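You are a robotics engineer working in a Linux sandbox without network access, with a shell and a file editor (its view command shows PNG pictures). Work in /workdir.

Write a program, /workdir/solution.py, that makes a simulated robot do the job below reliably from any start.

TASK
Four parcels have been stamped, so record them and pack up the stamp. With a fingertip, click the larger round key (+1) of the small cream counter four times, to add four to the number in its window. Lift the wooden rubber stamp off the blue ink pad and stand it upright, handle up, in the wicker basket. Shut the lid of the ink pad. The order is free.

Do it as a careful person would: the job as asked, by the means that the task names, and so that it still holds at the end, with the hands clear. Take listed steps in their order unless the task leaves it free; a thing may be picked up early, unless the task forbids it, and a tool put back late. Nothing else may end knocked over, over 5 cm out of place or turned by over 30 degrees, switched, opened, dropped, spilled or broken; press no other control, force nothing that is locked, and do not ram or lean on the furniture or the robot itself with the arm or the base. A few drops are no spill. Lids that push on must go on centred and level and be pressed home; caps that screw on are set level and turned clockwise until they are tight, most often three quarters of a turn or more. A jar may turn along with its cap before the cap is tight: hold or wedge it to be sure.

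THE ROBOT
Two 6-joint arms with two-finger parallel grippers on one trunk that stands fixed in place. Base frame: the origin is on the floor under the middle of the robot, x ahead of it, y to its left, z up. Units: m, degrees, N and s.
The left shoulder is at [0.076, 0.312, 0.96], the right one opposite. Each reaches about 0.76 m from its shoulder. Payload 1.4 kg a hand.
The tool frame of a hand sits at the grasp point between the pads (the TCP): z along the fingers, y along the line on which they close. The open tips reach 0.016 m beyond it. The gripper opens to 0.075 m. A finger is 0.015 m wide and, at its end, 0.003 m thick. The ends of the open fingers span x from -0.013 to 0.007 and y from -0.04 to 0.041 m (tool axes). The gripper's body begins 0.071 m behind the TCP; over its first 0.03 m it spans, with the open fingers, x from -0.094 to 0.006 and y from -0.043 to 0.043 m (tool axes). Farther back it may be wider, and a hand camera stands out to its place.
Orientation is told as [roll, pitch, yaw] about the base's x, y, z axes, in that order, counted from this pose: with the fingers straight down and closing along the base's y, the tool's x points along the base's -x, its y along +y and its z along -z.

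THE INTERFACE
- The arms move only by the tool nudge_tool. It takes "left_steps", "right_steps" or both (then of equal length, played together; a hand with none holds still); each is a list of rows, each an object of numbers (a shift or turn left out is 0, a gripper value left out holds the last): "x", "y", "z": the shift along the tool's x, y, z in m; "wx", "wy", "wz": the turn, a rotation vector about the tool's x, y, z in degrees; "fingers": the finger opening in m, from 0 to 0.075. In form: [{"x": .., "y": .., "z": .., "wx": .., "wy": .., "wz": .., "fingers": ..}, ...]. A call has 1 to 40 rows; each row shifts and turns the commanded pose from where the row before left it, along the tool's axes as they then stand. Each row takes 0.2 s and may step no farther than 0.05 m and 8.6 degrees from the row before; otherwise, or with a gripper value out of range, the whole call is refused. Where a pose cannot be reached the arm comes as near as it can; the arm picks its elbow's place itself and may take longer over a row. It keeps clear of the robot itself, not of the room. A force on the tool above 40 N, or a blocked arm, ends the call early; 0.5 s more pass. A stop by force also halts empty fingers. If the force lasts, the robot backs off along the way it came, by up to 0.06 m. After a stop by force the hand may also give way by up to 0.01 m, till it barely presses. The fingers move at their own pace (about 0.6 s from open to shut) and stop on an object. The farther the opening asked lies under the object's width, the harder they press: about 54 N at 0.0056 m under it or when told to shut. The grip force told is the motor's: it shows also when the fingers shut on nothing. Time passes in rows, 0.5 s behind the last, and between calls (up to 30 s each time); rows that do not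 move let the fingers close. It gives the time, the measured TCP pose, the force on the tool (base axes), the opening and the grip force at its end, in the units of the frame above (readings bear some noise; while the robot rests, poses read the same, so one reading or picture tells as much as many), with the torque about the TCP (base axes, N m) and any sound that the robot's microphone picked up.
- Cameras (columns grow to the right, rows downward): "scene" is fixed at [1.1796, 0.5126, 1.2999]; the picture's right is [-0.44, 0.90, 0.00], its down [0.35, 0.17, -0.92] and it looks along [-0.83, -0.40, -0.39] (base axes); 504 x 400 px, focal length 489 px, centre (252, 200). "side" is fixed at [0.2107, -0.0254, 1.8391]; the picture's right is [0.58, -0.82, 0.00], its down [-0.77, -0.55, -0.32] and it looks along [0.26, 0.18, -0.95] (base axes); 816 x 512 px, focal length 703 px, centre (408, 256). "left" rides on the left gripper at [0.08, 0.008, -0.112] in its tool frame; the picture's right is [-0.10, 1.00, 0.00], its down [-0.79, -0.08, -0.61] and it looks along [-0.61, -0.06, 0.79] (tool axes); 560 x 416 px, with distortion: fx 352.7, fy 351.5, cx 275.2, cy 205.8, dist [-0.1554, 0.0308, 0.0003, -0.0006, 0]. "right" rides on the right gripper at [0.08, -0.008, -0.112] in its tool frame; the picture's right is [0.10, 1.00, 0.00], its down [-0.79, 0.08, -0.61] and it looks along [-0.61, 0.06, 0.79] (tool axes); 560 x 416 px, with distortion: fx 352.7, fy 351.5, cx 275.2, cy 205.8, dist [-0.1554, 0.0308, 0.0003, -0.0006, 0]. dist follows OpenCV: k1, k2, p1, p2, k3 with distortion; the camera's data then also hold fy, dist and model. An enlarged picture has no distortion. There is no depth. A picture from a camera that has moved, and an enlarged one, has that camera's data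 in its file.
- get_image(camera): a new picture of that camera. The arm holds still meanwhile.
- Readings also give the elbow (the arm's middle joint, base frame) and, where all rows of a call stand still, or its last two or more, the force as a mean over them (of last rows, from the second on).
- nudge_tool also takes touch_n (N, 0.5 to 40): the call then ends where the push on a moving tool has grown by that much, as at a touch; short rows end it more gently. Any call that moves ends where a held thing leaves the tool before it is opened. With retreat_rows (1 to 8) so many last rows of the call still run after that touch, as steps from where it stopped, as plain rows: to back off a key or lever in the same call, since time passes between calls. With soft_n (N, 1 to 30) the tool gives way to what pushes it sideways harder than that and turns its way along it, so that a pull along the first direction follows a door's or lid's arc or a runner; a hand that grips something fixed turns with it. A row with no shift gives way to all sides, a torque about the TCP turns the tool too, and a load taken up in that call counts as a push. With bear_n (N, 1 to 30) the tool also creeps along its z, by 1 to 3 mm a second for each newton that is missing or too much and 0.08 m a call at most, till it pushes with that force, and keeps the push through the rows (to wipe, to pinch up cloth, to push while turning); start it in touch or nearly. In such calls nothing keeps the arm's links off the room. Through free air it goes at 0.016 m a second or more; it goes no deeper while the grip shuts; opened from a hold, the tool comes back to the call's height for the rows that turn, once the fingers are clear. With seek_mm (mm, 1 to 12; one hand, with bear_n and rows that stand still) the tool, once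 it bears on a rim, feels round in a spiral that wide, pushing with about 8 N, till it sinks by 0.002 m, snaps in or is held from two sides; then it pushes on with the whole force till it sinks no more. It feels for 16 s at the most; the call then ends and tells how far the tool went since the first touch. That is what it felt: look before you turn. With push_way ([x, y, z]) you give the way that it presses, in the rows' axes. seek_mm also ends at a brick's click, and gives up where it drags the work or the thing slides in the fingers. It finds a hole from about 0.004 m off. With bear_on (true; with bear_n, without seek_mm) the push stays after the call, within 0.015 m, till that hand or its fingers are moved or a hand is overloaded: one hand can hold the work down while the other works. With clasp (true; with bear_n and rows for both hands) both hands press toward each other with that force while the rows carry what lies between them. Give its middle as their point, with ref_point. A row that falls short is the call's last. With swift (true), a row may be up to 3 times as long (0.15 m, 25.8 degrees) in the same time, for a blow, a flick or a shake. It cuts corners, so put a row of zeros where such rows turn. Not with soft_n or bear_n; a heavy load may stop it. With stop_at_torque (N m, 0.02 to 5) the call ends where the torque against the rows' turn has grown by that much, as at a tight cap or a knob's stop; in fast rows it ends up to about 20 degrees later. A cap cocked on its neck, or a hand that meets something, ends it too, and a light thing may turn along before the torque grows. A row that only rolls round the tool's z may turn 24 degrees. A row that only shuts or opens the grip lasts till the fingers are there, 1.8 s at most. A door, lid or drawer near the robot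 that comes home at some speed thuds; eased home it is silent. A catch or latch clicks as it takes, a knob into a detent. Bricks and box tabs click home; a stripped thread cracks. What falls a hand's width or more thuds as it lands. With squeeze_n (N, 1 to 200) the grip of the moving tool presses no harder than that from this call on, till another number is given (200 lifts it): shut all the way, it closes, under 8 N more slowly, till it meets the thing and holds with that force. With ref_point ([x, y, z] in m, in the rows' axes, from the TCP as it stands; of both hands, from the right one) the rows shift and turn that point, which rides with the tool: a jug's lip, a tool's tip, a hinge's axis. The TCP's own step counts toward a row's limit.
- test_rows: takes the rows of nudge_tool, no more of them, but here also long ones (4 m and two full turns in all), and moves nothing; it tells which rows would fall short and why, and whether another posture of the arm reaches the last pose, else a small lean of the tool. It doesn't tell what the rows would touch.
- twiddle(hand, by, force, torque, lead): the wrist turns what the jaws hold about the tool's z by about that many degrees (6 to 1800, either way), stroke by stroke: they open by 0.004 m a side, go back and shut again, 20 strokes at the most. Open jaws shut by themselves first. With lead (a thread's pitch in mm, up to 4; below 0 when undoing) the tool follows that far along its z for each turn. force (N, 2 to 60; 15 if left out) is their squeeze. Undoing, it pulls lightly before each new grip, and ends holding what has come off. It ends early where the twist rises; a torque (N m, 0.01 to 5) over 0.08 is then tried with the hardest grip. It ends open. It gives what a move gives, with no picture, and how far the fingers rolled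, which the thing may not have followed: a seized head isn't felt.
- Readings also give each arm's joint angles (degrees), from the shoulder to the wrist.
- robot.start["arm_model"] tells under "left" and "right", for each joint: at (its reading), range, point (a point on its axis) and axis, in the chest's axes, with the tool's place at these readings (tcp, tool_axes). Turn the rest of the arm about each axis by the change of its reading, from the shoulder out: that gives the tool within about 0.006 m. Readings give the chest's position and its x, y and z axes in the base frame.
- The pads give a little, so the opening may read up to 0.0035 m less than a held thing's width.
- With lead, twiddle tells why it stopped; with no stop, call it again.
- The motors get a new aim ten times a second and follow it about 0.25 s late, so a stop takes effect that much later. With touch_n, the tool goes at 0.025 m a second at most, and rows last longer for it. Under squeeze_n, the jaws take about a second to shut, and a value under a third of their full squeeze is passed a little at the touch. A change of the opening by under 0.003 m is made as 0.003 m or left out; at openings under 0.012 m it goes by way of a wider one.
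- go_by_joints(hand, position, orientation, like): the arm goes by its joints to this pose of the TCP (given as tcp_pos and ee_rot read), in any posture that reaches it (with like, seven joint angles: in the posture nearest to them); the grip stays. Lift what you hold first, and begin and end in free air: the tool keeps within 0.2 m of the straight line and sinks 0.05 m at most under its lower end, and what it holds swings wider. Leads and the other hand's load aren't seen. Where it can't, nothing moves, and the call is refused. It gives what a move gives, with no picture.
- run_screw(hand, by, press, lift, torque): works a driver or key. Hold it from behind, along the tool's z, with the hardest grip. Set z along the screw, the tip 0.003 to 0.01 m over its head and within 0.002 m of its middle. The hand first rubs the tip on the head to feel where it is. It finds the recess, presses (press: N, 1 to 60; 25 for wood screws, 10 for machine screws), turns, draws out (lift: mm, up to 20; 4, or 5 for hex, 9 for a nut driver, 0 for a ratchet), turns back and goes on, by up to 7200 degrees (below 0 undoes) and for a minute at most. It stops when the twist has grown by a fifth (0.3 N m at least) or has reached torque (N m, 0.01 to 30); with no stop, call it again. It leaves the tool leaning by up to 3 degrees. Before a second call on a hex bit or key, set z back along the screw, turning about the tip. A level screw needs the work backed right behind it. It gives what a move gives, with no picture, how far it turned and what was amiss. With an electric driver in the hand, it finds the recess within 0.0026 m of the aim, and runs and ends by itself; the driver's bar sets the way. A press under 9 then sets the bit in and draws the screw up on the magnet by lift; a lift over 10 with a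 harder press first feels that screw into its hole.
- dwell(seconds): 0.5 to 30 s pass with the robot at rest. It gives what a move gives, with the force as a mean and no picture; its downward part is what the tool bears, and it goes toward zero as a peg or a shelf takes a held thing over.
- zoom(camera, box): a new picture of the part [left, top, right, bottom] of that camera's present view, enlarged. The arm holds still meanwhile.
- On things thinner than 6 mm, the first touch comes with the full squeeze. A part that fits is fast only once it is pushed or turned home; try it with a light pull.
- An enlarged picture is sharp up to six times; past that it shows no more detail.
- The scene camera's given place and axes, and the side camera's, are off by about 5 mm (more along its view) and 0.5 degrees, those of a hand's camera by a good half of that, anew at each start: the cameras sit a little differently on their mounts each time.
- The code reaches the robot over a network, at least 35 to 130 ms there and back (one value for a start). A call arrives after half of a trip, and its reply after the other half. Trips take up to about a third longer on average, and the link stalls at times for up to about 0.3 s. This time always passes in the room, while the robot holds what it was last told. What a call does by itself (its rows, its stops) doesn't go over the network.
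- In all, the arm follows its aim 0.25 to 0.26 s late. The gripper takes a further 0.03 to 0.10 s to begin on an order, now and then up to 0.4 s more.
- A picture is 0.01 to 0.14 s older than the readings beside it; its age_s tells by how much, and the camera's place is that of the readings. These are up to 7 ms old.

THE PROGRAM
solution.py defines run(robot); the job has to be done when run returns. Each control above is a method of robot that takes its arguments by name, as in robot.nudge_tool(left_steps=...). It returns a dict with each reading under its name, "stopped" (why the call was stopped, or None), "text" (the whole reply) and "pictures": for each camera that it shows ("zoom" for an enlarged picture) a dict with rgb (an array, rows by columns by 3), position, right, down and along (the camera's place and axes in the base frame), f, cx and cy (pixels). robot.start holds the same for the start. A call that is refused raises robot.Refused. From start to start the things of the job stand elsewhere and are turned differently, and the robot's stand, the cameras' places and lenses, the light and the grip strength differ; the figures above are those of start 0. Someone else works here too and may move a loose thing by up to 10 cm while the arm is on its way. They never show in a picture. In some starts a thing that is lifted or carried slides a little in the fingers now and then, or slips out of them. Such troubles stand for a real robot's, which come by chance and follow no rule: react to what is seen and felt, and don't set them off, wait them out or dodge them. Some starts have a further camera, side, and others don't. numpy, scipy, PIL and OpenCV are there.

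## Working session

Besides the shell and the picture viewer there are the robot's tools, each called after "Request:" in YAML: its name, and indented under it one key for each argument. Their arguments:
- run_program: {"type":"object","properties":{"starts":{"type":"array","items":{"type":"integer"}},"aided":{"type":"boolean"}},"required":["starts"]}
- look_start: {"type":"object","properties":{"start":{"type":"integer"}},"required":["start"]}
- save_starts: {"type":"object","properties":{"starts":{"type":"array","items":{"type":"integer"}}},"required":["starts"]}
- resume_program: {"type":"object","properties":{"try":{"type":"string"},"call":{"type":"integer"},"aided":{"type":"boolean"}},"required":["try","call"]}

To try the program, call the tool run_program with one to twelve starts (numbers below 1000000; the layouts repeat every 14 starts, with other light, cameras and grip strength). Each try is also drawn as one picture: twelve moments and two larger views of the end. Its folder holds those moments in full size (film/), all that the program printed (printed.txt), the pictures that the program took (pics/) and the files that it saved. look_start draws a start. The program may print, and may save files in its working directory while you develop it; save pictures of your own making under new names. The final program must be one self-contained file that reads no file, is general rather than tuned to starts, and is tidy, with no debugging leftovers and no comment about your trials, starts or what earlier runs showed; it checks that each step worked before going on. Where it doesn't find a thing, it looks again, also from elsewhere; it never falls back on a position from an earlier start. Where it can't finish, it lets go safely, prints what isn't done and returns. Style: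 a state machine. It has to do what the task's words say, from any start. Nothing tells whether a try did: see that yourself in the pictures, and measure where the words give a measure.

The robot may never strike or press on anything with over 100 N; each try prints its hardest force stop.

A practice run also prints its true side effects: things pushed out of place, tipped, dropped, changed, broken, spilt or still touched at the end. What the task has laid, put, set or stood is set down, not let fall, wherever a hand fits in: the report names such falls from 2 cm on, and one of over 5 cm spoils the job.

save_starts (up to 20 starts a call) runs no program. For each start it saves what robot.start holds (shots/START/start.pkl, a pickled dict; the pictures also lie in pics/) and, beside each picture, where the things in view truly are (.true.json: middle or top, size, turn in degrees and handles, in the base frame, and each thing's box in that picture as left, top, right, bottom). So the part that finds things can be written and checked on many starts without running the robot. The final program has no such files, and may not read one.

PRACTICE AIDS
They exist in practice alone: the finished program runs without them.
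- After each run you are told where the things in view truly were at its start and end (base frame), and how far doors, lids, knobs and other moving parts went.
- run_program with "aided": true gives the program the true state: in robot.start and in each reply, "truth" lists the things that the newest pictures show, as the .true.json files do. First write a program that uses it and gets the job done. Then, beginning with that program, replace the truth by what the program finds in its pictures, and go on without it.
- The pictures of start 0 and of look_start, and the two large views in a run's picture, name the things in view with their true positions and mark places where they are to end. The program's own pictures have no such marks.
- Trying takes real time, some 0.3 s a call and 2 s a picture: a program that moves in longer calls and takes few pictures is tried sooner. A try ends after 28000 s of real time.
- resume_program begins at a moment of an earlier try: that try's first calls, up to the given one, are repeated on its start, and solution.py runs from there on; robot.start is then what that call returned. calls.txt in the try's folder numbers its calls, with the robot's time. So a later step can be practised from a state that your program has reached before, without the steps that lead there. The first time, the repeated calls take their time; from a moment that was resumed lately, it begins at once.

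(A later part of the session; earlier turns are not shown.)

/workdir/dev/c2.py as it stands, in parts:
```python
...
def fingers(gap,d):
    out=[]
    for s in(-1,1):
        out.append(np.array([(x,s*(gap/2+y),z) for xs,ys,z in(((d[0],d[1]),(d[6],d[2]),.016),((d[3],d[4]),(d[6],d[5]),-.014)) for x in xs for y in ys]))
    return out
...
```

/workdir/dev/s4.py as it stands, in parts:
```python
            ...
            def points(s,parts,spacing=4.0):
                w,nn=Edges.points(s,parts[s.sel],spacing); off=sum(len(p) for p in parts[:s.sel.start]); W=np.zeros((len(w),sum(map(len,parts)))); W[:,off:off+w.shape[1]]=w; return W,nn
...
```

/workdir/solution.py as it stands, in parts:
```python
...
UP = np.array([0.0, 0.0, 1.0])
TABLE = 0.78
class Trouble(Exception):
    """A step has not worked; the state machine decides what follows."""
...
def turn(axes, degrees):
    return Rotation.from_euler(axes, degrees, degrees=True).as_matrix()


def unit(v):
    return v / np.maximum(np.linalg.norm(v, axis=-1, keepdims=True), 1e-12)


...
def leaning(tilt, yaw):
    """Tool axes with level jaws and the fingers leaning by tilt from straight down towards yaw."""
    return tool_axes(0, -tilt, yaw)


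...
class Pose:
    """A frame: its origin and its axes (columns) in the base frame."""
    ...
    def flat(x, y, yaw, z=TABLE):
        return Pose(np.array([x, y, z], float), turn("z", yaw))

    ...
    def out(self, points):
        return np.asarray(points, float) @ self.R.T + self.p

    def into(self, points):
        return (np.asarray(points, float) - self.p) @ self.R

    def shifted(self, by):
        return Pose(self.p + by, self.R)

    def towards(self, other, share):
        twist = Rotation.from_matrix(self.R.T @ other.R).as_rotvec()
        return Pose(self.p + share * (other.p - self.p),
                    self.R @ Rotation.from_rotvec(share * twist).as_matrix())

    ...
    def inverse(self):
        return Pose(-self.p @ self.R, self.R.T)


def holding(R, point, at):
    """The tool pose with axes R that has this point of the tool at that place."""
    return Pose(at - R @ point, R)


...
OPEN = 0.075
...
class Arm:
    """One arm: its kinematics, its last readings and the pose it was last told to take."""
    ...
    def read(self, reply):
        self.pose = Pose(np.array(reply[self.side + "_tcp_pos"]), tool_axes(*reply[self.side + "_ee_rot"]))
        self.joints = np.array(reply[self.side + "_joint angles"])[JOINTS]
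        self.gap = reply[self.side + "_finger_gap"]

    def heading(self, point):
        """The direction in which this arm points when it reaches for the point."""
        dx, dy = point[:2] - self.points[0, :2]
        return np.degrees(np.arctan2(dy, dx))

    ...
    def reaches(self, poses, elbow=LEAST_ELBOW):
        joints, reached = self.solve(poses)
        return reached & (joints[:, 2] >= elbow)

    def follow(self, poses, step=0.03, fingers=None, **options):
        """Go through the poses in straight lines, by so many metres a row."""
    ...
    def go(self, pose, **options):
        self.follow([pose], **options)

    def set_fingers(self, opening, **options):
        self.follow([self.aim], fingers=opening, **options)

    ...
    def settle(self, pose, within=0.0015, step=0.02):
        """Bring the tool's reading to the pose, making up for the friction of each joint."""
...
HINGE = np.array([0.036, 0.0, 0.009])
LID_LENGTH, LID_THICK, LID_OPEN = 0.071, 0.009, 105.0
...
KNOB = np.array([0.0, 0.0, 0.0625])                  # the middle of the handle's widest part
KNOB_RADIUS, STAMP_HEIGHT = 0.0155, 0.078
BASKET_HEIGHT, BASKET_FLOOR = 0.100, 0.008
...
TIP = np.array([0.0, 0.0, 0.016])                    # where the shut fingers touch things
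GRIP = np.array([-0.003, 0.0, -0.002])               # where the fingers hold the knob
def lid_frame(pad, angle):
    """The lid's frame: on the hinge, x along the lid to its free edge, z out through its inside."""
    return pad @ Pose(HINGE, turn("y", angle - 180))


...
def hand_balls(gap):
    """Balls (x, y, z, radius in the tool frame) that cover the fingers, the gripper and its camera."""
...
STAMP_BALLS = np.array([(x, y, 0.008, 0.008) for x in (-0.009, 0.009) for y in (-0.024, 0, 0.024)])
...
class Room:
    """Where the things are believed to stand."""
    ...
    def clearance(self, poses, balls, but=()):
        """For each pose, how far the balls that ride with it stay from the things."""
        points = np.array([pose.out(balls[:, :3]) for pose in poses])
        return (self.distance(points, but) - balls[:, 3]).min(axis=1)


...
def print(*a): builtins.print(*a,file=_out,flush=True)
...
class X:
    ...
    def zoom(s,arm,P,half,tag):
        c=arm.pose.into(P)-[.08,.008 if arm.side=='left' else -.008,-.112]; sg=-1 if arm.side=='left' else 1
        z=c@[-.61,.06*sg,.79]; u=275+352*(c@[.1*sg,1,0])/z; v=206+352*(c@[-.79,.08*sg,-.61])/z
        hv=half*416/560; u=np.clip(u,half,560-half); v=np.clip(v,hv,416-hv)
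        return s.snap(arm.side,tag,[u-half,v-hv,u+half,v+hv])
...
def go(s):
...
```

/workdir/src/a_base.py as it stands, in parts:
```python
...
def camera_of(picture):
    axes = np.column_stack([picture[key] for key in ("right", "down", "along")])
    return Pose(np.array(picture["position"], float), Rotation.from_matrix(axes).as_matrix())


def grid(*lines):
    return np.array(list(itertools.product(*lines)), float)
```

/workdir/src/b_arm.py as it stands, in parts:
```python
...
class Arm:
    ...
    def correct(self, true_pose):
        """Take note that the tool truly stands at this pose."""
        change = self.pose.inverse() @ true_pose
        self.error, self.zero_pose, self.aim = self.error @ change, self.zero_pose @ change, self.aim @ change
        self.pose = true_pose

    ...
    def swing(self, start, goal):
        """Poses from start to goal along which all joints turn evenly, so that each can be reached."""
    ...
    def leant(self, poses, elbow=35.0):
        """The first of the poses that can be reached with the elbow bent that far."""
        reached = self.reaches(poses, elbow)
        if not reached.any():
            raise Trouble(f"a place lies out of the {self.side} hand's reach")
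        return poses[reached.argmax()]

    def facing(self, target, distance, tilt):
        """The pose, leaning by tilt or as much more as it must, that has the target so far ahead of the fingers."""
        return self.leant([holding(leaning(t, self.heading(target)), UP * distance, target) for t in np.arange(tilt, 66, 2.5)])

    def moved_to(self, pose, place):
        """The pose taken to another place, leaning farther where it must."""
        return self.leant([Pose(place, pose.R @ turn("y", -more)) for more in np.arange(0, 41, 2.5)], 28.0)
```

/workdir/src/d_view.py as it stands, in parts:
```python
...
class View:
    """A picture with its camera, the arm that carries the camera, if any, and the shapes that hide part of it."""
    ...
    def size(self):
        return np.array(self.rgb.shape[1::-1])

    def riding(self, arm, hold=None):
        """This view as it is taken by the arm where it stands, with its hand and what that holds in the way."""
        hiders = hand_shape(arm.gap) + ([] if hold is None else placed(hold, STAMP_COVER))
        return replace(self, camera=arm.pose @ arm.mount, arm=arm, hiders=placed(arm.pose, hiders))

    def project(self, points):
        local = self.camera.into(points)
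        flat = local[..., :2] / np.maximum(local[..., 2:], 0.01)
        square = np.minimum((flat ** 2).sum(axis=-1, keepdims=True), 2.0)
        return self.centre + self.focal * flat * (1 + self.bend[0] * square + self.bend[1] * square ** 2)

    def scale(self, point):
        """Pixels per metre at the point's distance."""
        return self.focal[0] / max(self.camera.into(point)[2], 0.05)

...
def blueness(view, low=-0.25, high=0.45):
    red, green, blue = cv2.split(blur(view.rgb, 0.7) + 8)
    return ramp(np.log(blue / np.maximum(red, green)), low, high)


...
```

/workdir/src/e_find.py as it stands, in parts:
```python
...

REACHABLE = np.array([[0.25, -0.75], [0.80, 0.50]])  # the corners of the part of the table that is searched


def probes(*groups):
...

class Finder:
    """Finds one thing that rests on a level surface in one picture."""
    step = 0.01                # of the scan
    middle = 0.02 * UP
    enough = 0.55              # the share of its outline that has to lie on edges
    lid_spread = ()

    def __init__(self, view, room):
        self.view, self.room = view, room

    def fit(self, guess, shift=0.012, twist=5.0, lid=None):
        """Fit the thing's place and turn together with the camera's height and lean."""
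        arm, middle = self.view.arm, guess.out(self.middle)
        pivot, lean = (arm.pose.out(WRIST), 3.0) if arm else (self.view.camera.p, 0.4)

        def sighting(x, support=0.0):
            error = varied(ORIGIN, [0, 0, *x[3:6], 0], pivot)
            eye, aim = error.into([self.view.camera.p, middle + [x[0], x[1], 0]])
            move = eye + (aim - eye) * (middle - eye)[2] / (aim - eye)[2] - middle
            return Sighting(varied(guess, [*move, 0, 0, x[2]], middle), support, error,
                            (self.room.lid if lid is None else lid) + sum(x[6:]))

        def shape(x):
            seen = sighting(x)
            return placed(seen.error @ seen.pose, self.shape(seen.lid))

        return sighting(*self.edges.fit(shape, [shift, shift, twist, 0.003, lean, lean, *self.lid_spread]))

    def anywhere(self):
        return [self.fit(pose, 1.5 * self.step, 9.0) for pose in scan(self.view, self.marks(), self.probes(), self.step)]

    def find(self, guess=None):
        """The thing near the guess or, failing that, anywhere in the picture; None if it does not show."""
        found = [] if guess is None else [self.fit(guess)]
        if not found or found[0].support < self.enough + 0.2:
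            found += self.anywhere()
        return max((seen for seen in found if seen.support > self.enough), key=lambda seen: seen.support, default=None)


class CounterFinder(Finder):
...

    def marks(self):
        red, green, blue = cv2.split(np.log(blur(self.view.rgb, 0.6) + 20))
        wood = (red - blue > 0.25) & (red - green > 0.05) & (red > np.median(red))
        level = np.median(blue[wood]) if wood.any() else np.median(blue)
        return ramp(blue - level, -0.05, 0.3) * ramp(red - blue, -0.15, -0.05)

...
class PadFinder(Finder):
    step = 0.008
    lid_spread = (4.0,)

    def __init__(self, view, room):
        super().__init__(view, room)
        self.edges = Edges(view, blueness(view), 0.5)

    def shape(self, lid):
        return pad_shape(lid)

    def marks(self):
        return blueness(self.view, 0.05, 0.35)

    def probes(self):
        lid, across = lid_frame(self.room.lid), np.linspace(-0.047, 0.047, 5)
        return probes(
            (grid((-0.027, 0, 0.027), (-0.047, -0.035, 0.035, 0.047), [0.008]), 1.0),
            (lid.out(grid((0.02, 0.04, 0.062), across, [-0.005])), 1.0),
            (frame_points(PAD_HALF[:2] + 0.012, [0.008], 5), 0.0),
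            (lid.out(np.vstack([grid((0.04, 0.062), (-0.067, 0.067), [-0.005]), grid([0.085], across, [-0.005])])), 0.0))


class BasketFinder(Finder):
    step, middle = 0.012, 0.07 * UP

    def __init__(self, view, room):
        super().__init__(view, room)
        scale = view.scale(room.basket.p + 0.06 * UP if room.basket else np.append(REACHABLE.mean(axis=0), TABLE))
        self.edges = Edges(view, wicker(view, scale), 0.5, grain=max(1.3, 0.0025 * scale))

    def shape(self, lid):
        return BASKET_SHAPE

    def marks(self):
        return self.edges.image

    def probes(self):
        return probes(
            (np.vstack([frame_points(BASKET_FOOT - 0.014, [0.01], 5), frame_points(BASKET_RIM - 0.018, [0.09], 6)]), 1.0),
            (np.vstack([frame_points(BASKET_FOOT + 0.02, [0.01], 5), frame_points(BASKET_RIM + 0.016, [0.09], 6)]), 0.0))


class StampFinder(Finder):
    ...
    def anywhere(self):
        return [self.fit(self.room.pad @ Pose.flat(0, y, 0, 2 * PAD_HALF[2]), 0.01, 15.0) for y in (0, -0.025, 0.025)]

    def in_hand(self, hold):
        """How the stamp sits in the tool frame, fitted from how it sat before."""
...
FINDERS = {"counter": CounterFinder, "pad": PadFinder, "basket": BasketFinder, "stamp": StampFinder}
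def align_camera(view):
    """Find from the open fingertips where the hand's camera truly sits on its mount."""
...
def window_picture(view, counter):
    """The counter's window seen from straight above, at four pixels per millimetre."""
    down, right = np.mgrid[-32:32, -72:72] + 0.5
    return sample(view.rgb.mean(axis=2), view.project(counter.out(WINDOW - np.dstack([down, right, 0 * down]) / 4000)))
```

View /workdir/tmp/s.png

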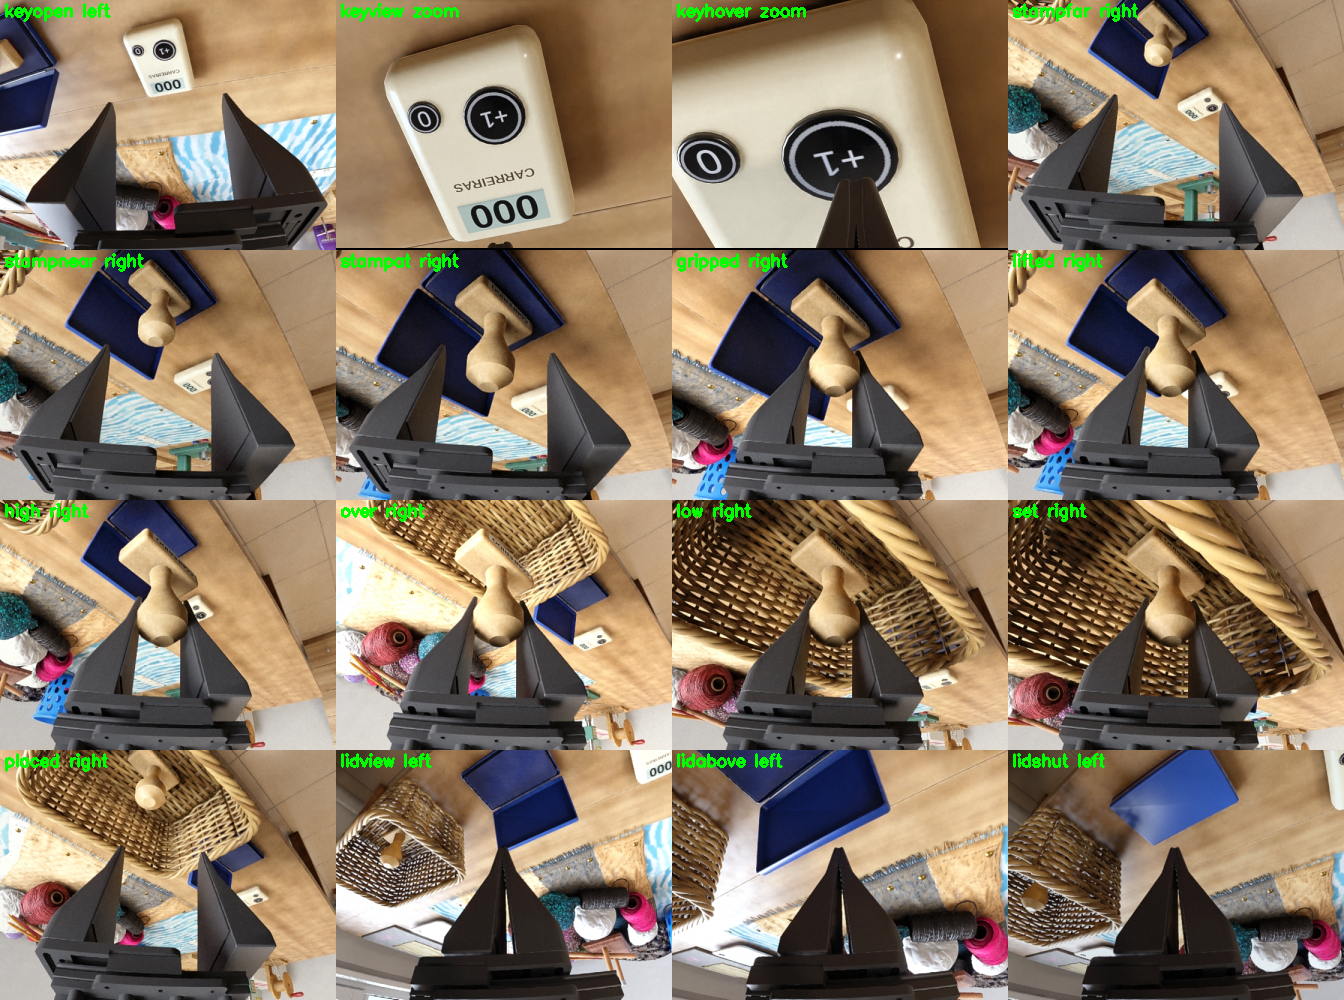

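```bash
cd /workdir && df -h . | tail -1 && python3 - <<'E'
import re
p='src/e_find.py'; s=open(p).read()
s=s.replace('''    middle = 0.02 * UP
    enough = 0.55              # the share of its outline that has to lie on edges
    lid_spread = ()
''','''    middle = 0.02 * UP
    distance = 0.11            # from the fingers, for a close look
    enough = 0.55              # the share of its outline that has to lie on edges
    height_spread = 0.003
    lid_spread = ()
''')
s=s.replace("[shift, shift, twist, 0.003, lean, lean, *self.lid_spread]","[shift, shift, twist, self.height_spread, lean, lean, *self.lid_spread]")
s=s.replace('''    step = 0.008
    lid_spread = (4.0,)
''','''    step, middle, distance = 0.008, 0.03 * UP, 0.14
    lid_spread = (4.0,)
''')
s=s.replace("    step, middle = 0.012, 0.07 * UP\n","    step, middle, distance = 0.012, 0.06 * UP, 0.21\n    height_spread = 0.001\n")
s=s.replace('''    def marks(self):
        return blueness(self.view, 0.05, 0.35)
''','''    def near(self, guess):
        found = [self.fit(guess)]
        if found[0].support < SURE:
            found += [self.fit(guess, lid=lid) for lid in np.linspace(0, LID_OPEN, 8)]
        return found

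    def marks(self):
        return blueness(self.view, 0.05, 0.35)
''')
s=s.replace('''    def find(self, guess=None):
        """The thing near the guess or, failing that, anywhere in the picture; None if it does not show."""
        found = [] if guess is None else [self.fit(guess)]
        if not found or found[0].support < self.enough + 0.2:
            found += self.anywhere()
        return max((seen for seen in found if seen.support > self.enough), key=lambda seen: seen.support, default=None)
''','''    def near(self, guess):
        return [self.fit(guess)]

    def find(self, guess=None):
        """The thing near the guess or, failing that, anywhere in the picture; None if it does not show."""
        found = [] if guess is None else self.near(guess)
        if not best_of(found, SURE):
            found += self.anywhere()
        return best_of(found, self.enough)
''')
s=s.replace('''class Finder:
''','''def best_of(sightings, enough):
    return max((seen for seen in sightings if seen.support > enough), key=lambda seen: seen.support, default=None)


class Finder:
''',1)
s=s.replace("that is searched\n","that is searched\nSURE = 0.78                                           # the share of an outline on edges that ends a search\n",1)
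open(p,'w').write(s)
E
cat > src/f_read.py <<'E'
def read_number(view, counter):
    return None


E
cat > src/g_plan.py <<'E'
# ---------------------------------------------------------------- planning

GRIP_OPENING = 0.058
CARRY_HEIGHT = TABLE + 0.2       # of the tool, for the hanging stamp to clear the basket's rim


def line(start, goal, count=6):
    return [start.towards(goal, share) for share in np.linspace(0, 1, count)]


def backed(pose, distance):
    return pose.shifted(-distance * pose.R[:, 2])


def carried_balls(hold):
    return np.column_stack([hold.out(STAMP_BALLS[:, :3]), STAMP_BALLS[:, 3]])


def plan_set_down(arm, room, hold, spots):
    """The tool pose that stands the held stamp on the one of the spots with most room, and that room."""
    ahead = -hold.inverse().R[:, 0]
    natural = arm.heading(spots[0]) - np.degrees(np.arctan2(ahead[1], ahead[0]))
    choices = [(spot, twist) for spot in spots for twist in (0, -15, 15, -30, 30)]
    poses = [Pose(spot, turn("z", natural + twist)) @ hold.inverse() for spot, twist in choices]
    space = np.min([room.clearance([pose.shifted(UP * rise) for pose in poses], balls, but)
                    for rise in (0, 0.03, 0.06)
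                    for balls, but in ((hand_balls(GRIP_OPENING), ["stamp"]), (carried_balls(hold), ["stamp", "table"]))], axis=0)
    space[~arm.reaches(poses, 32.0)] = -1.0
    costs = [0.05 * np.linalg.norm(spot - spots[0]) + 1e-4 * abs(twist) for spot, twist in choices]
    best = np.argmax(np.minimum(space, 0.035) - costs)
    return poses[best], space[best]


def basket_spots(basket):
    return basket.out(grid((0, -0.015, 0.015, -0.03, 0.03), (0, -0.01, 0.01), [BASKET_FLOOR]))


def plan_grip(arm, room):
    """A pose with the fingers round the stamp's knob from which the stamp can be stood in the basket."""
    knob, choices = room.stamp.out(KNOB), []
    for tilt in range(15, 55, 5):
        twists = np.array([0, -8, 8, -16, 16, -25, 25, -35, 35, -45, 45])
        poses = [holding(leaning(tilt, arm.heading(knob) + twist), GRIP, knob) for twist in twists]
        space = room.clearance(poses, hand_balls(GRIP_OPENING), ["stamp"])
        space[~arm.reaches(poses, 35.0)] = -1.0
        best = np.argmax(np.minimum(space, 0.015) - 1e-4 * np.abs(twists))
        _, space_there = plan_set_down(arm, room, poses[best].inverse() @ room.stamp, basket_spots(room.basket))
        choices.append((min(space[best], 0.6 * space_there, 0.012), -tilt, poses[best]))
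        if choices[-1][0] >= 0.012:
            break
    space, _, pose = max(choices, key=lambda choice: choice[:2])
    if space < 0:
        raise Trouble("there is no way for the hand from the stamp to the basket")
    return pose


def lid_path(room, tilt, yaw, across):
    """Poses that bring the shut fingers down behind the lid, draw it forward by its edge and lay it down."""
    def touching(angle):
        lid = room.pad @ lid_frame(angle)
        if angle > 90 - tilt:
            return holding(leaning(tilt, yaw), np.array([0.004, 0, -0.002]), lid.out([LID_LENGTH, across, -LID_THICK]))
        return holding(leaning(tilt, yaw), TIP, lid.out([LID_LENGTH - 0.018, across, -LID_THICK]))

    first = touching(room.lid)
    behind = first.shifted(-0.013 * first.R[:, 0] if room.lid > 90 - tilt else -0.013 * (room.pad @ lid_frame(room.lid)).R[:, 2])
    return [backed(behind, 0.04), behind] + [touching(angle) for angle in np.linspace(room.lid, 0, 11)]


def plan_lid(arms, room):
    """The arm and the path that shut the lid with the least lean of the fingers."""
    for tilt, arm, across, twist in itertools.product(range(15, 65, 5), arms, (0, -0.02, 0.02, -0.035, 0.035), (0, -15, 15)):
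        path = lid_path(room, tilt, arm.heading(room.pad.out(HINGE + [0, across, 0])) + twist, across)
        if room.clearance(path, hand_balls(0), ["pad", "lid"]).min() > 0.012 and arm.reaches(path[:3] + path[-1:], 30.0).all():
            return arm, path
    raise Trouble("there is no way for a hand round the lid")


E
cat > src/h_job.py <<'E'
# ---------------------------------------------------------------- the job

CLICKS = 4
WIDE = 0.22                      # distance for a searching look
LID_SHUT = 5.0                   # a lid that is fitted at less than this angle is shut


class State(Enum):
    SURVEY = auto()
    FIND_STAMP = auto()
    GRIP_STAMP = auto()
    CARRY_STAMP = auto()
    SET_STAMP = auto()
    CHECK_STAMP = auto()
    CHECK_LID = auto()
    SHUT_LID = auto()
    READ_COUNTER = auto()
    CLICK_KEY = auto()
    PARK = auto()
    DONE = auto()


class Job:
    """What is known of the room and the hands, and one method for each state."""

    def __init__(self, robot):
        self.robot = robot
        self.arms = [Arm(robot, side) for side in ("left", "right")]
        self.arm = self.arms[0]
        self.room = Room()
        self.confirmed = set()           # the things that a hand's camera has seen
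        self.hold = None                 # the stamp in the tool frame while it is held
        self.number = self.goal = None   # in the counter's window
        self.press_depth = 0.009

    # ---- moving

    def nearest_arm(self, *places):
        return min(self.arms, key=lambda arm: max(np.linalg.norm((place - arm.points[0])[:2]) for place in places))

    def use(self, arm):
        """Go on with this arm, unless the one at work holds the stamp."""
        if arm is not self.arm and self.hold is None:
            self.rest()
            self.arm = arm

    def rest(self):
        side = np.sign(self.arm.points[0, 1])
        self.travel(Pose(np.array([0.28, side * 0.38, TABLE + 0.25]), leaning(5, side * 15)))

    def travel(self, goal, fingers=None):
        """Take the hand to the goal through free air, over the things where they are in the way."""
        arm = self.arm
        balls = hand_balls(max(arm.gap, fingers or 0))
        balls = balls if self.hold is None else np.vstack([balls, carried_balls(self.hold)])
        needed = min(0.03, *self.room.clearance([arm.aim, goal], balls)) - 0.003
        path = arm.swing(arm.aim, goal)
        if self.room.clearance(path, balls).min() < needed:
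            stops = [arm.aim, self.raised(arm.aim), self.raised(goal), goal]
            path = [pose for a, b in zip(stops, stops[1:]) for pose in arm.swing(a, b)]
        arm.follow(path, fingers=fingers)

    def raised(self, pose):
        return pose if pose.p[2] >= CARRY_HEIGHT else self.arm.moved_to(pose, np.append(pose.p[:2], CARRY_HEIGHT))

    # ---- looking

    def glance(self, pictures):
        """Note where the fixed cameras show the things that no hand has seen."""
        views = [View.of(pictures[camera]) for camera in ("scene", "side") if camera in pictures]
        for name in {"counter", "pad", "basket"} - self.confirmed:
            seen = best_of([seen for view in views for seen in FINDERS[name](view, self.room).anywhere()], 0.45)
            if seen:
                setattr(self.room, name, seen.pose)

    def look(self, box=None):
        """A picture from the hand at work, or an enlarged part of it."""
        arm = self.arm
        if box is None:
            picture = self.robot.get_image(camera=arm.side)["pictures"][arm.side]
        else:
            picture = self.robot.zoom(camera=arm.side, box=box)["pictures"]["zoom"]
        arm.pose = camera_of(picture) @ arm.given_mount.inverse() @ arm.error
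        view = View.of(picture).riding(arm, self.hold)
        if box is None:
            self.lens = view
            if arm.gap > OPEN - 0.001 and arm.mount_support < 0.85:
                align_camera(view)
        return view.riding(arm, self.hold)

    def look_closer(self, point, radius):
        """An enlarged picture of what lies within the radius of the point."""
        view = self.lens.riding(self.arm)
        half = np.minimum(radius * view.scale(point) / view.size[1], 0.5) * view.size
        middle = np.clip(view.project(point), half, view.size - half)
        return self.look([int(edge) for edge in (*(middle - half), *(middle + half))])

    def note(self, name, seen):
        """Take over a hand's sighting of a thing, and what it shows of the hand's own pose."""
        if seen:
            setattr(self.room, name, seen.pose)
            self.room.lid = seen.lid
            self.confirmed.add(name)
            self.arm.correct(seen.error.inverse() @ self.arm.pose)
        return seen is not None

    def measure(self, name, view):
        return self.note(name, FINDERS[name](view.riding(self.arm, self.hold), self.room).find(getattr(self.room, name)))

    def middle(self, name):
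        return getattr(self.room, name).out(FINDERS[name].middle)

    def face(self, place, distance):
        unaligned = self.hold is None and self.arm.mount_support < 0.7
        self.travel(self.arm.facing(place, distance, 15), OPEN if unaligned else None)
        return self.look()

    def inspect(self, name):
        """Look at the thing from close by until it is where the look was aimed. Gives that view, or None."""
        for _ in range(3):
            aimed = self.middle(name)
            view = self.face(aimed, FINDERS[name].distance)
            if not self.measure(name, view):
                break
            if np.linalg.norm(self.middle(name) - aimed) < 0.03:
                return view.riding(self.arm, self.hold)
        return None

    def likely_places(self, name):
        """Where the thing was, where the fixed cameras show it now, and then all along the table."""
        places = grid((0.42, 0.56), np.arange(-0.55, 0.4, 0.18), [TABLE + 0.04])
        if getattr(self.room, name):
            yield self.middle(name)
        self.rest()
        self.confirmed.discard(name)
        self.glance({camera: self.robot.get_image(camera=camera)["pictures"][camera]
                     for camera in ("scene", "side") if camera in self.robot.start["pictures"]})
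        if getattr(self.room, name):
            yield self.middle(name)
            places = sorted(places, key=lambda place: np.linalg.norm(place - self.middle(name)))
        yield from places

    def examine(self, name, *others):
        """Measure the thing with the hand that is nearest to it and to the others, searching for it if need be."""
        def nearest_arm(place):
            return self.nearest_arm(place, *(self.middle(other) for other in others if getattr(self.room, other)))

        def inspected():
            self.use(nearest_arm(self.middle(name)))
            return self.inspect(name)

        view = inspected() if name in self.confirmed else None
        places = self.likely_places(name)
        while view is None:
            place = next(places, None)
            if place is None:
                raise Trouble(f"the {name} is nowhere to be seen")
            self.use(nearest_arm(place))
            if self.arm.reaches([holding(leaning(45, self.arm.heading(place)), UP * WIDE, place)], 35.0)[0]:
                view = inspected() if self.measure(name, self.face(place, WIDE)) else None
        return view

    # ---- the states

    def survey(self):
        self.glance(self.robot.start["pictures"])
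        for self.arm in self.arms:
            self.rest()
        return State.FIND_STAMP

    def find_stamp(self):
        if "basket" not in self.confirmed:
            self.examine("basket", "pad")
        if not self.measure("stamp", self.examine("pad", "basket")):
            raise Trouble("the stamp is not on the pad")
        return State.GRIP_STAMP

    def grip_stamp(self):
        arm, room = self.arm, self.room
        grip = plan_grip(arm, room)
        self.travel(arm.moved_to(grip, backed(grip, 0.05).p), GRIP_OPENING)
        for _ in range(4):
            knob = room.stamp.out(KNOB)
            if not self.note("stamp", best_of(StampFinder(self.look(), room).near(room.stamp), 0.5)):
                raise Trouble("the stamp has gone from before the fingers")
            if np.linalg.norm(room.stamp.out(KNOB) - knob) > 0.02:
                raise Trouble("the stamp has moved")
            grip = holding(grip.R, GRIP, room.stamp.out(KNOB))
            if np.linalg.norm(arm.pose.out(GRIP) - room.stamp.out(KNOB)) < 0.003:
                break
            arm.settle(grip, step=0.012)
        arm.set_fingers(0.0, squeeze_n=30)
        if abs(arm.gap - 2 * KNOB_RADIUS) > 0.006:
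            raise Trouble("the fingers have not shut on the stamp's knob")
        self.hold, room.stamp = arm.pose.inverse() @ room.stamp, None
        back = -unit(grip.p - arm.points[0]) * [1, 1, 0]
        arm.follow([arm.moved_to(grip, grip.p + 0.012 * back + 0.04 * UP), self.raised(grip.shifted(0.04 * back))], step=0.015)
        return State.CARRY_STAMP

    def check_hold(self, view):
        """Measure how the stamp sits in the fingers."""
        if self.arm.gap < KNOB_RADIUS / 2:
            raise Trouble("the stamp has slipped out")
        self.hold = StampFinder(view.riding(self.arm), self.room).in_hand(self.hold) or self.hold

    def plan_in_basket(self):
        pose, space = plan_set_down(self.arm, self.room, self.hold, basket_spots(self.room.basket))
        if space < 0:
            raise Trouble("there is no room for the hand in the basket")
        return pose

    def carry_stamp(self):
        self.check_hold(self.examine("basket"))
        self.travel(self.raised(self.plan_in_basket()))
        view = self.look()
        self.check_hold(view)
        seen = best_of(BasketFinder(view, self.room).near(self.room.basket), 0.45)
        if not seen or np.linalg.norm(seen.pose.p - self.room.basket.p) > 0.02:
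            raise Trouble("the basket is not under the stamp")
        return State.SET_STAMP

    def set_stamp(self):
        arm = self.arm
        down = self.plan_in_basket()
        arm.go(arm.moved_to(down, down.p + 0.07 * UP), step=0.02)
        arm.settle(down.shifted(0.02 * UP), within=0.003)
        self.check_hold(self.look())
        self.put_down(self.plan_in_basket())
        return State.CHECK_STAMP

    def put_down(self, down):
        """Lower the stamp until it stands, let go of it and draw the hand back."""
        arm = self.arm
        arm.follow(arm.ahead([down]), step=0.005)
        for _ in range(4):
            height = arm.pose.p[2]
            arm.go(arm.aim.shifted(-0.005 * UP), step=0.0025)
            if height - arm.pose.p[2] < 0.0025:
                break
        else:
            raise Trouble("the stamp meets no floor")
        arm.set_fingers(GRIP_OPENING)
        stamp, self.hold = down @ self.hold, None
        self.room.stamp = Pose.flat(*stamp.p[:2], stamp.yaw, stamp.p[2])
        clear = arm.moved_to(down, backed(down, 0.035).p + 0.005 * UP)
        arm.follow([clear, self.raised(clear)], step=0.02)

    def check_stamp(self):
        view = self.face(self.middle("stamp"), 0.12)
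        if not self.note("stamp", best_of(StampFinder(view, self.room).near(self.room.stamp), 0.5)):
            raise Trouble("the stamp does not stand where it was put")
        return State.CHECK_LID

    def check_lid(self):
        self.examine("pad")
        return State.READ_COUNTER if self.room.lid < LID_SHUT else State.SHUT_LID

    def shut_lid(self):
        room = self.room
        arm, path = plan_lid(sorted(self.arms, key=lambda arm: arm is not self.arm), room)
        if arm is not self.arm:
            self.use(arm)
            if not self.inspect("pad"):
                raise Trouble("the ink pad has moved")
            arm, path = plan_lid([arm], room)
        arm.set_fingers(0.0, squeeze_n=20)
        self.travel(path[0])
        seen = best_of([PadFinder(self.look(), room).fit(room.pad)], 0.5)
        if not seen or np.linalg.norm(seen.pose.p - room.pad.p) > 0.015:
            raise Trouble("the ink pad has moved")
        arm.settle(path[1], within=0.003, step=0.012)
        aims = arm.ahead(path[2:])
        arm.follow(aims + [aims[-1].shifted(-0.008 * UP)], step=0.007)
        room.lid = 0.0
        arm.go(arm.moved_to(path[-1], path[-1].p + 0.05 * UP))
        return State.CHECK_LID

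    def read_counter(self):
        if self.number is None or not self.inspect_window():
            self.examine("counter")
            if not self.inspect_window():
                raise Trouble("the counter's window cannot be read")
        if self.goal is None:
            self.goal = self.number + CLICKS
        return State.CLICK_KEY if self.number < self.goal else State.PARK

    def inspect_window(self):
        room = self.room
        self.travel(self.arm.facing(self.middle("counter"), 0.10, 15))
        view = self.look_closer(self.middle("counter"), 0.055)
        if not self.note("counter", best_of(CounterFinder(view, room).near(room.counter), 0.7)):
            return False
        before, self.number = self.number, read_number(view.riding(self.arm), room.counter)
        if self.number == before:
            self.press_depth += 0.003
        return self.number is not None

    def click_key(self):
        arm, room = self.arm, self.room
        key = room.counter.out(KEY)
        axes = arm.leant([holding(leaning(tilt, arm.heading(key)), TIP, key + 0.02 * UP) for tilt in range(10, 50, 5)]).R
        if arm.gap > 0.003:
            arm.set_fingers(0.0, squeeze_n=20)
        for _ in range(3):
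            arm.settle(holding(axes, TIP, key + 0.014 * UP), within=0.002)
            view = self.look_closer(self.middle("counter"), 0.05)
            if not self.note("counter", best_of(CounterFinder(view, room).near(room.counter), 0.7)):
                raise Trouble("the counter has gone from under the finger")
            key = room.counter.out(KEY)
            if np.linalg.norm((arm.pose.out(TIP) - key)[:2]) < 0.003:
                break
        pressed = arm.ahead([holding(axes, TIP, key - self.press_depth * UP)])[0]
        arm.follow([pressed, pressed, holding(axes, TIP, key + 0.03 * UP)], step=0.006)
        return State.READ_COUNTER

    def park(self):
        self.rest()
        return State.DONE


def run(robot):
    job, state = Job(robot), State.SURVEY
    while state is not State.DONE:
        state = getattr(job, state.name.lower())()
E
cat > dev/trailer.py <<'E'


# ======== dev trailer
import pickle as _pk, time as _time, traceback as _tb
_notes = open('notes.txt', 'w'); _LOG = []
np.set_printoptions(precision=1, suppress=True, linewidth=200)
def N(*a): print(*a, file=_notes, flush=True)
class _Proxy:
    def __init__(s, r): s._r = r; s.start = r.start; s.Refused = r.Refused; s.n = 0; s.T = {}; s.t = 0; s._truth(r.start); _LOG.append(('start', {}, r.start))
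    def _truth(s, r):
        for o in r.get('truth', []) or []:
            if 'centre' in o and o['name'] in ('row key of the counter', 'ink pad', 'rubber stamp', 'work basket', 'lid of the ink pad'):
                old = s.T.get(o['name'])
                if old and (np.linalg.norm(np.subtract(o['centre'], old['centre'])) > .003 or abs(o.get('tilt', 0) - old.get('tilt', 0)) > 2): N('   TRUE', o['name'], o['centre'], o.get('yaw'), o.get('tilt'), o.get('now', ''))
                s.T[o['name']] = o
        r['T'] = dict(s.T)
    def __getattr__(s, k):
        def call(**kw):
            r = getattr(s._r, k)(**kw); s.n += 1; s._truth(r); s.t = r.get('t', s.t)
            r2 = dict(r); r2['pictures'] = {c: dict(p, rgb=cv2.imencode('.png', p['rgb'])[1]) for c, p in (r.get('pictures') or {}).items()}
            _LOG.append((k, kw, r2))
            if r.get('stopped'): N('   STOP', s.n, r['stopped'])
            if 'sound' in r and r['sound']: N('   sound', s.n, r['sound'])
            return r
        return call
def _wrap(cls, name, after):
    f = getattr(cls, name)
    def g(s, *a, **k):
        r = f(s, *a, **k); after(s, r, *a, **k); return r
    setattr(cls, name, g)
_P = [None]
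def _err(arm): return 'err %s %s' % ((arm.error.out(WRIST) - WRIST) * 1000, Rotation.from_matrix(arm.error.R).as_rotvec(degrees=True))
def _note(s, r, name, seen):
    if not seen: N(' ', _P[0].n, name, 'NOT SEEN', _sup[-6:])
    else: N(' ', _P[0].n, s.arm.side[0], name, 'sup %.2f' % seen.support, seen.pose.p * 1000, 'yaw %.0f' % seen.pose.yaw, 'lid %.1f' % seen.lid if name == 'pad' else '', _err(s.arm), 'tip-key %s' % ((s.arm.pose.out(TIP) - seen.pose.out(KEY)) * 1000) if name == 'counter' else 'grip-knob %s' % ((GRIP - s.arm.pose.into(seen.pose.out(KNOB))) * 1000) if name == 'stamp' else '')
    _sup.clear()
_sup = []
_wrap(Job, 'note', _note)
_wrap(Finder, 'fit', lambda s, r, *a, **k: _sup.append(round(float(r.support), 2)))
_wrap(Job, 'check_hold', lambda s, r, v: N(' ', _P[0].n, 'hold knob', s.hold.out(KNOB) * 1000, 'axis', s.hold.R[:, 2] * 57.3, 'gap', s.arm.gap, 'sups', _sup[-3:]))
_wrap(StampFinder, 'in_hand', lambda s, r, h: r is None and N('   in_hand failed'))
_wrap(Job, 'glance', lambda s, r, p: N('  glance', *[(n, (getattr(s.room, n).p[:2] * 1000).round().tolist(), round(getattr(s.room, n).yaw)) for n in ('counter', 'pad', 'basket') if getattr(s.room, n)]))
def _state(name):
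    f = getattr(Job, name)
    def g(s):
        N(name.upper(), 'call', _P[0].n, 't', _P[0].t, 'cpu %.1f' % _time.process_time())
        try: return f(s)
        except Trouble as e: N('  TROUBLE', e, _sup[-4:]); raise
    setattr(Job, name, g)
for _s in State:
    if hasattr(Job, _s.name.lower()): _state(_s.name.lower())
_run = run
def run(robot):
    _P[0] = _Proxy(robot)
    try: _run(_P[0])
    except Exception: N(_tb.format_exc()); print('CRASH', _tb.format_exc()[-300:])
    finally:
        N('END call', _P[0].n, 't', _P[0].t, 'cpu %.1f' % _time.process_time()); _pk.dump(_LOG, open('log.pkl', 'wb'))
E
cat > dev/digits_mode.py <<'E'
CLICKS = 11
_W = []
def read_number(view, counter):
    _W.append(window_picture(view, counter)); _pk.dump(_W, open('windows.pkl', 'wb')); return len(_W) - 1
E
cat src/*.py dev/trailer.py dev/digits_mode.py > solution.py && python3 -c "
import os; os.chdir('tmp'); exec(open('../solution.py').read())"
```

```text
/dev/vda        252G  2.4G   79G   3% /
```

Request:
run_program:
  starts: [0,5]
  aided: true

```text
start 0: the program ran to its end; ended at 183 s after 128 calls; force stops 0; side effects: none; picture: runs/008_start0/film.png
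truly, at the start (base frame, m): row key of the counter middle [0.542, 0.208, 0.8], slid to -0.0 (shut 0.0, open 0.002); rubber stamp middle [0.582, 0.03, 0.831], turned -90.0 degrees; work basket top [0.576, -0.178, 0.788], turned 96.0 degrees; lid of the ink pad middle [0.633, 0.03, 0.822], turned to 105.1 degrees (shut 0.0, open 180.0); work basket middle [0.576, -0.178, 0.83], turned 96.0 degrees; ink pad middle [0.582, 0.03, 0.786], turned -90.0 degrees
truly, at the end (base frame, m): row key of the counter middle [0.54, 0.208, 0.8], slid to -0.0 (shut 0.0, open 0.002); rubber stamp middle [0.591, -0.185, 0.827], turned -102.0 degrees; work basket top [0.576, -0.178, 0.788], turned 96.0 degrees; lid of the ink pad middle [0.577, 0.034, 0.795], turned to -0.0 degrees (shut 0.0, open 180.0); zero key of the counter middle [0.534, 0.184, 0.8], slid to -0.0 (shut 0.0, open 0.002); row counter middle [0.558, 0.2, 0.79], turned -90.0 degrees; work basket middle [0.576, -0.178, 0.83], turned 96.0 degrees
truly, parts that move: row key of the counter slides from 0 (shut) to 2 (open) mm: -0 at the start, -0 to -0 on the way, -0 at the end; lid of the ink pad turns from 0 (shut) to 180 (open) degrees: 105.1 at the start, -0 to 105.1 on the way, -0 at the end; zero key of the counter slides from 0 (shut) to 2 (open) mm: -0 at the start, -0 to -0 on the way, -0 at the end

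start 5: the program ran to its end; ended at 52 s after 43 calls; force stops 0; side effects: none; picture: runs/008_start5/film.png
truly, at the start (base frame, m): row key of the counter middle [0.492, 0.208, 0.8], slid to -0.0 (shut 0.0, open 0.002); rubber stamp middle [0.449, 0.03, 0.831], turned -90.0 degrees; work basket top [0.431, -0.175, 0.788], turned 90.0 degrees; lid of the ink pad middle [0.5, 0.03, 0.822], turned to 105.1 degrees (shut 0.0, open 180.0); work basket middle [0.431, -0.175, 0.83], turned 90.0 degrees; ink pad middle [0.449, 0.03, 0.786], turned -90.0 degrees; zero key of the counter middle [0.486, 0.184, 0.8], slid to -0.0 (shut 0.0, open 0.002); row counter middle [0.51, 0.2, 0.79], turned -90.0 degrees
truly, at the end (base frame, m): row key of the counter middle [0.492, 0.208, 0.8], slid to -0.0 (shut 0.0, open 0.002); rubber stamp middle [0.432, -0.179, 0.827], turned -111.0 degrees; work basket top [0.431, -0.175, 0.788], turned 90.0 degrees; lid of the ink pad middle [0.5, 0.03, 0.822], turned to 105.1 degrees (shut 0.0, open 180.0); work basket middle [0.431, -0.175, 0.83], turned 90.0 degrees; ink pad middle [0.449, 0.03, 0.786], turned -90.0 degrees; zero key of the counter middle [0.486, 0.184, 0.8], slid to -0.0 (shut 0.0, open 0.002); row counter middle [0.51, 0.2, 0.79], turned -90.0 degrees; ball of ladder ribbon middle [0.763, -0.046, 0.833], turned 75.0 degrees; roll of cotton twine middle [0.836, -0.163, 0.836], turned 79.0 degrees
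truly, parts that move: row key of the counter slides from 0 (shut) to 2 (open) mm: -0 at the start, -0 to -0 on the way, -0 at the end; lid of the ink pad turns from 0 (shut) to 180 (open) degrees: 105.1 at the start, 105.1 to 105.1 on the way, 105.1 at the end; zero key of the counter slides from 0 (shut) to 2 (open) mm: -0 at the start, -0 to -0 on the way, -0 at the end
CRASH ^^^^^^^^^^^^^^^^^^^^^^^^^^^^^^^^^^^^^^^^^^^^^^^^
  File "solution.py", line 970, in travel
    path = arm.swing(arm.aim, goal)
  File "solution.py", line 250, in swing
    raise Trouble(f"a pose lies out of the {self.side} hand's reach")
<run_path>.Trouble: a pose lies out of the right hand's reach
```

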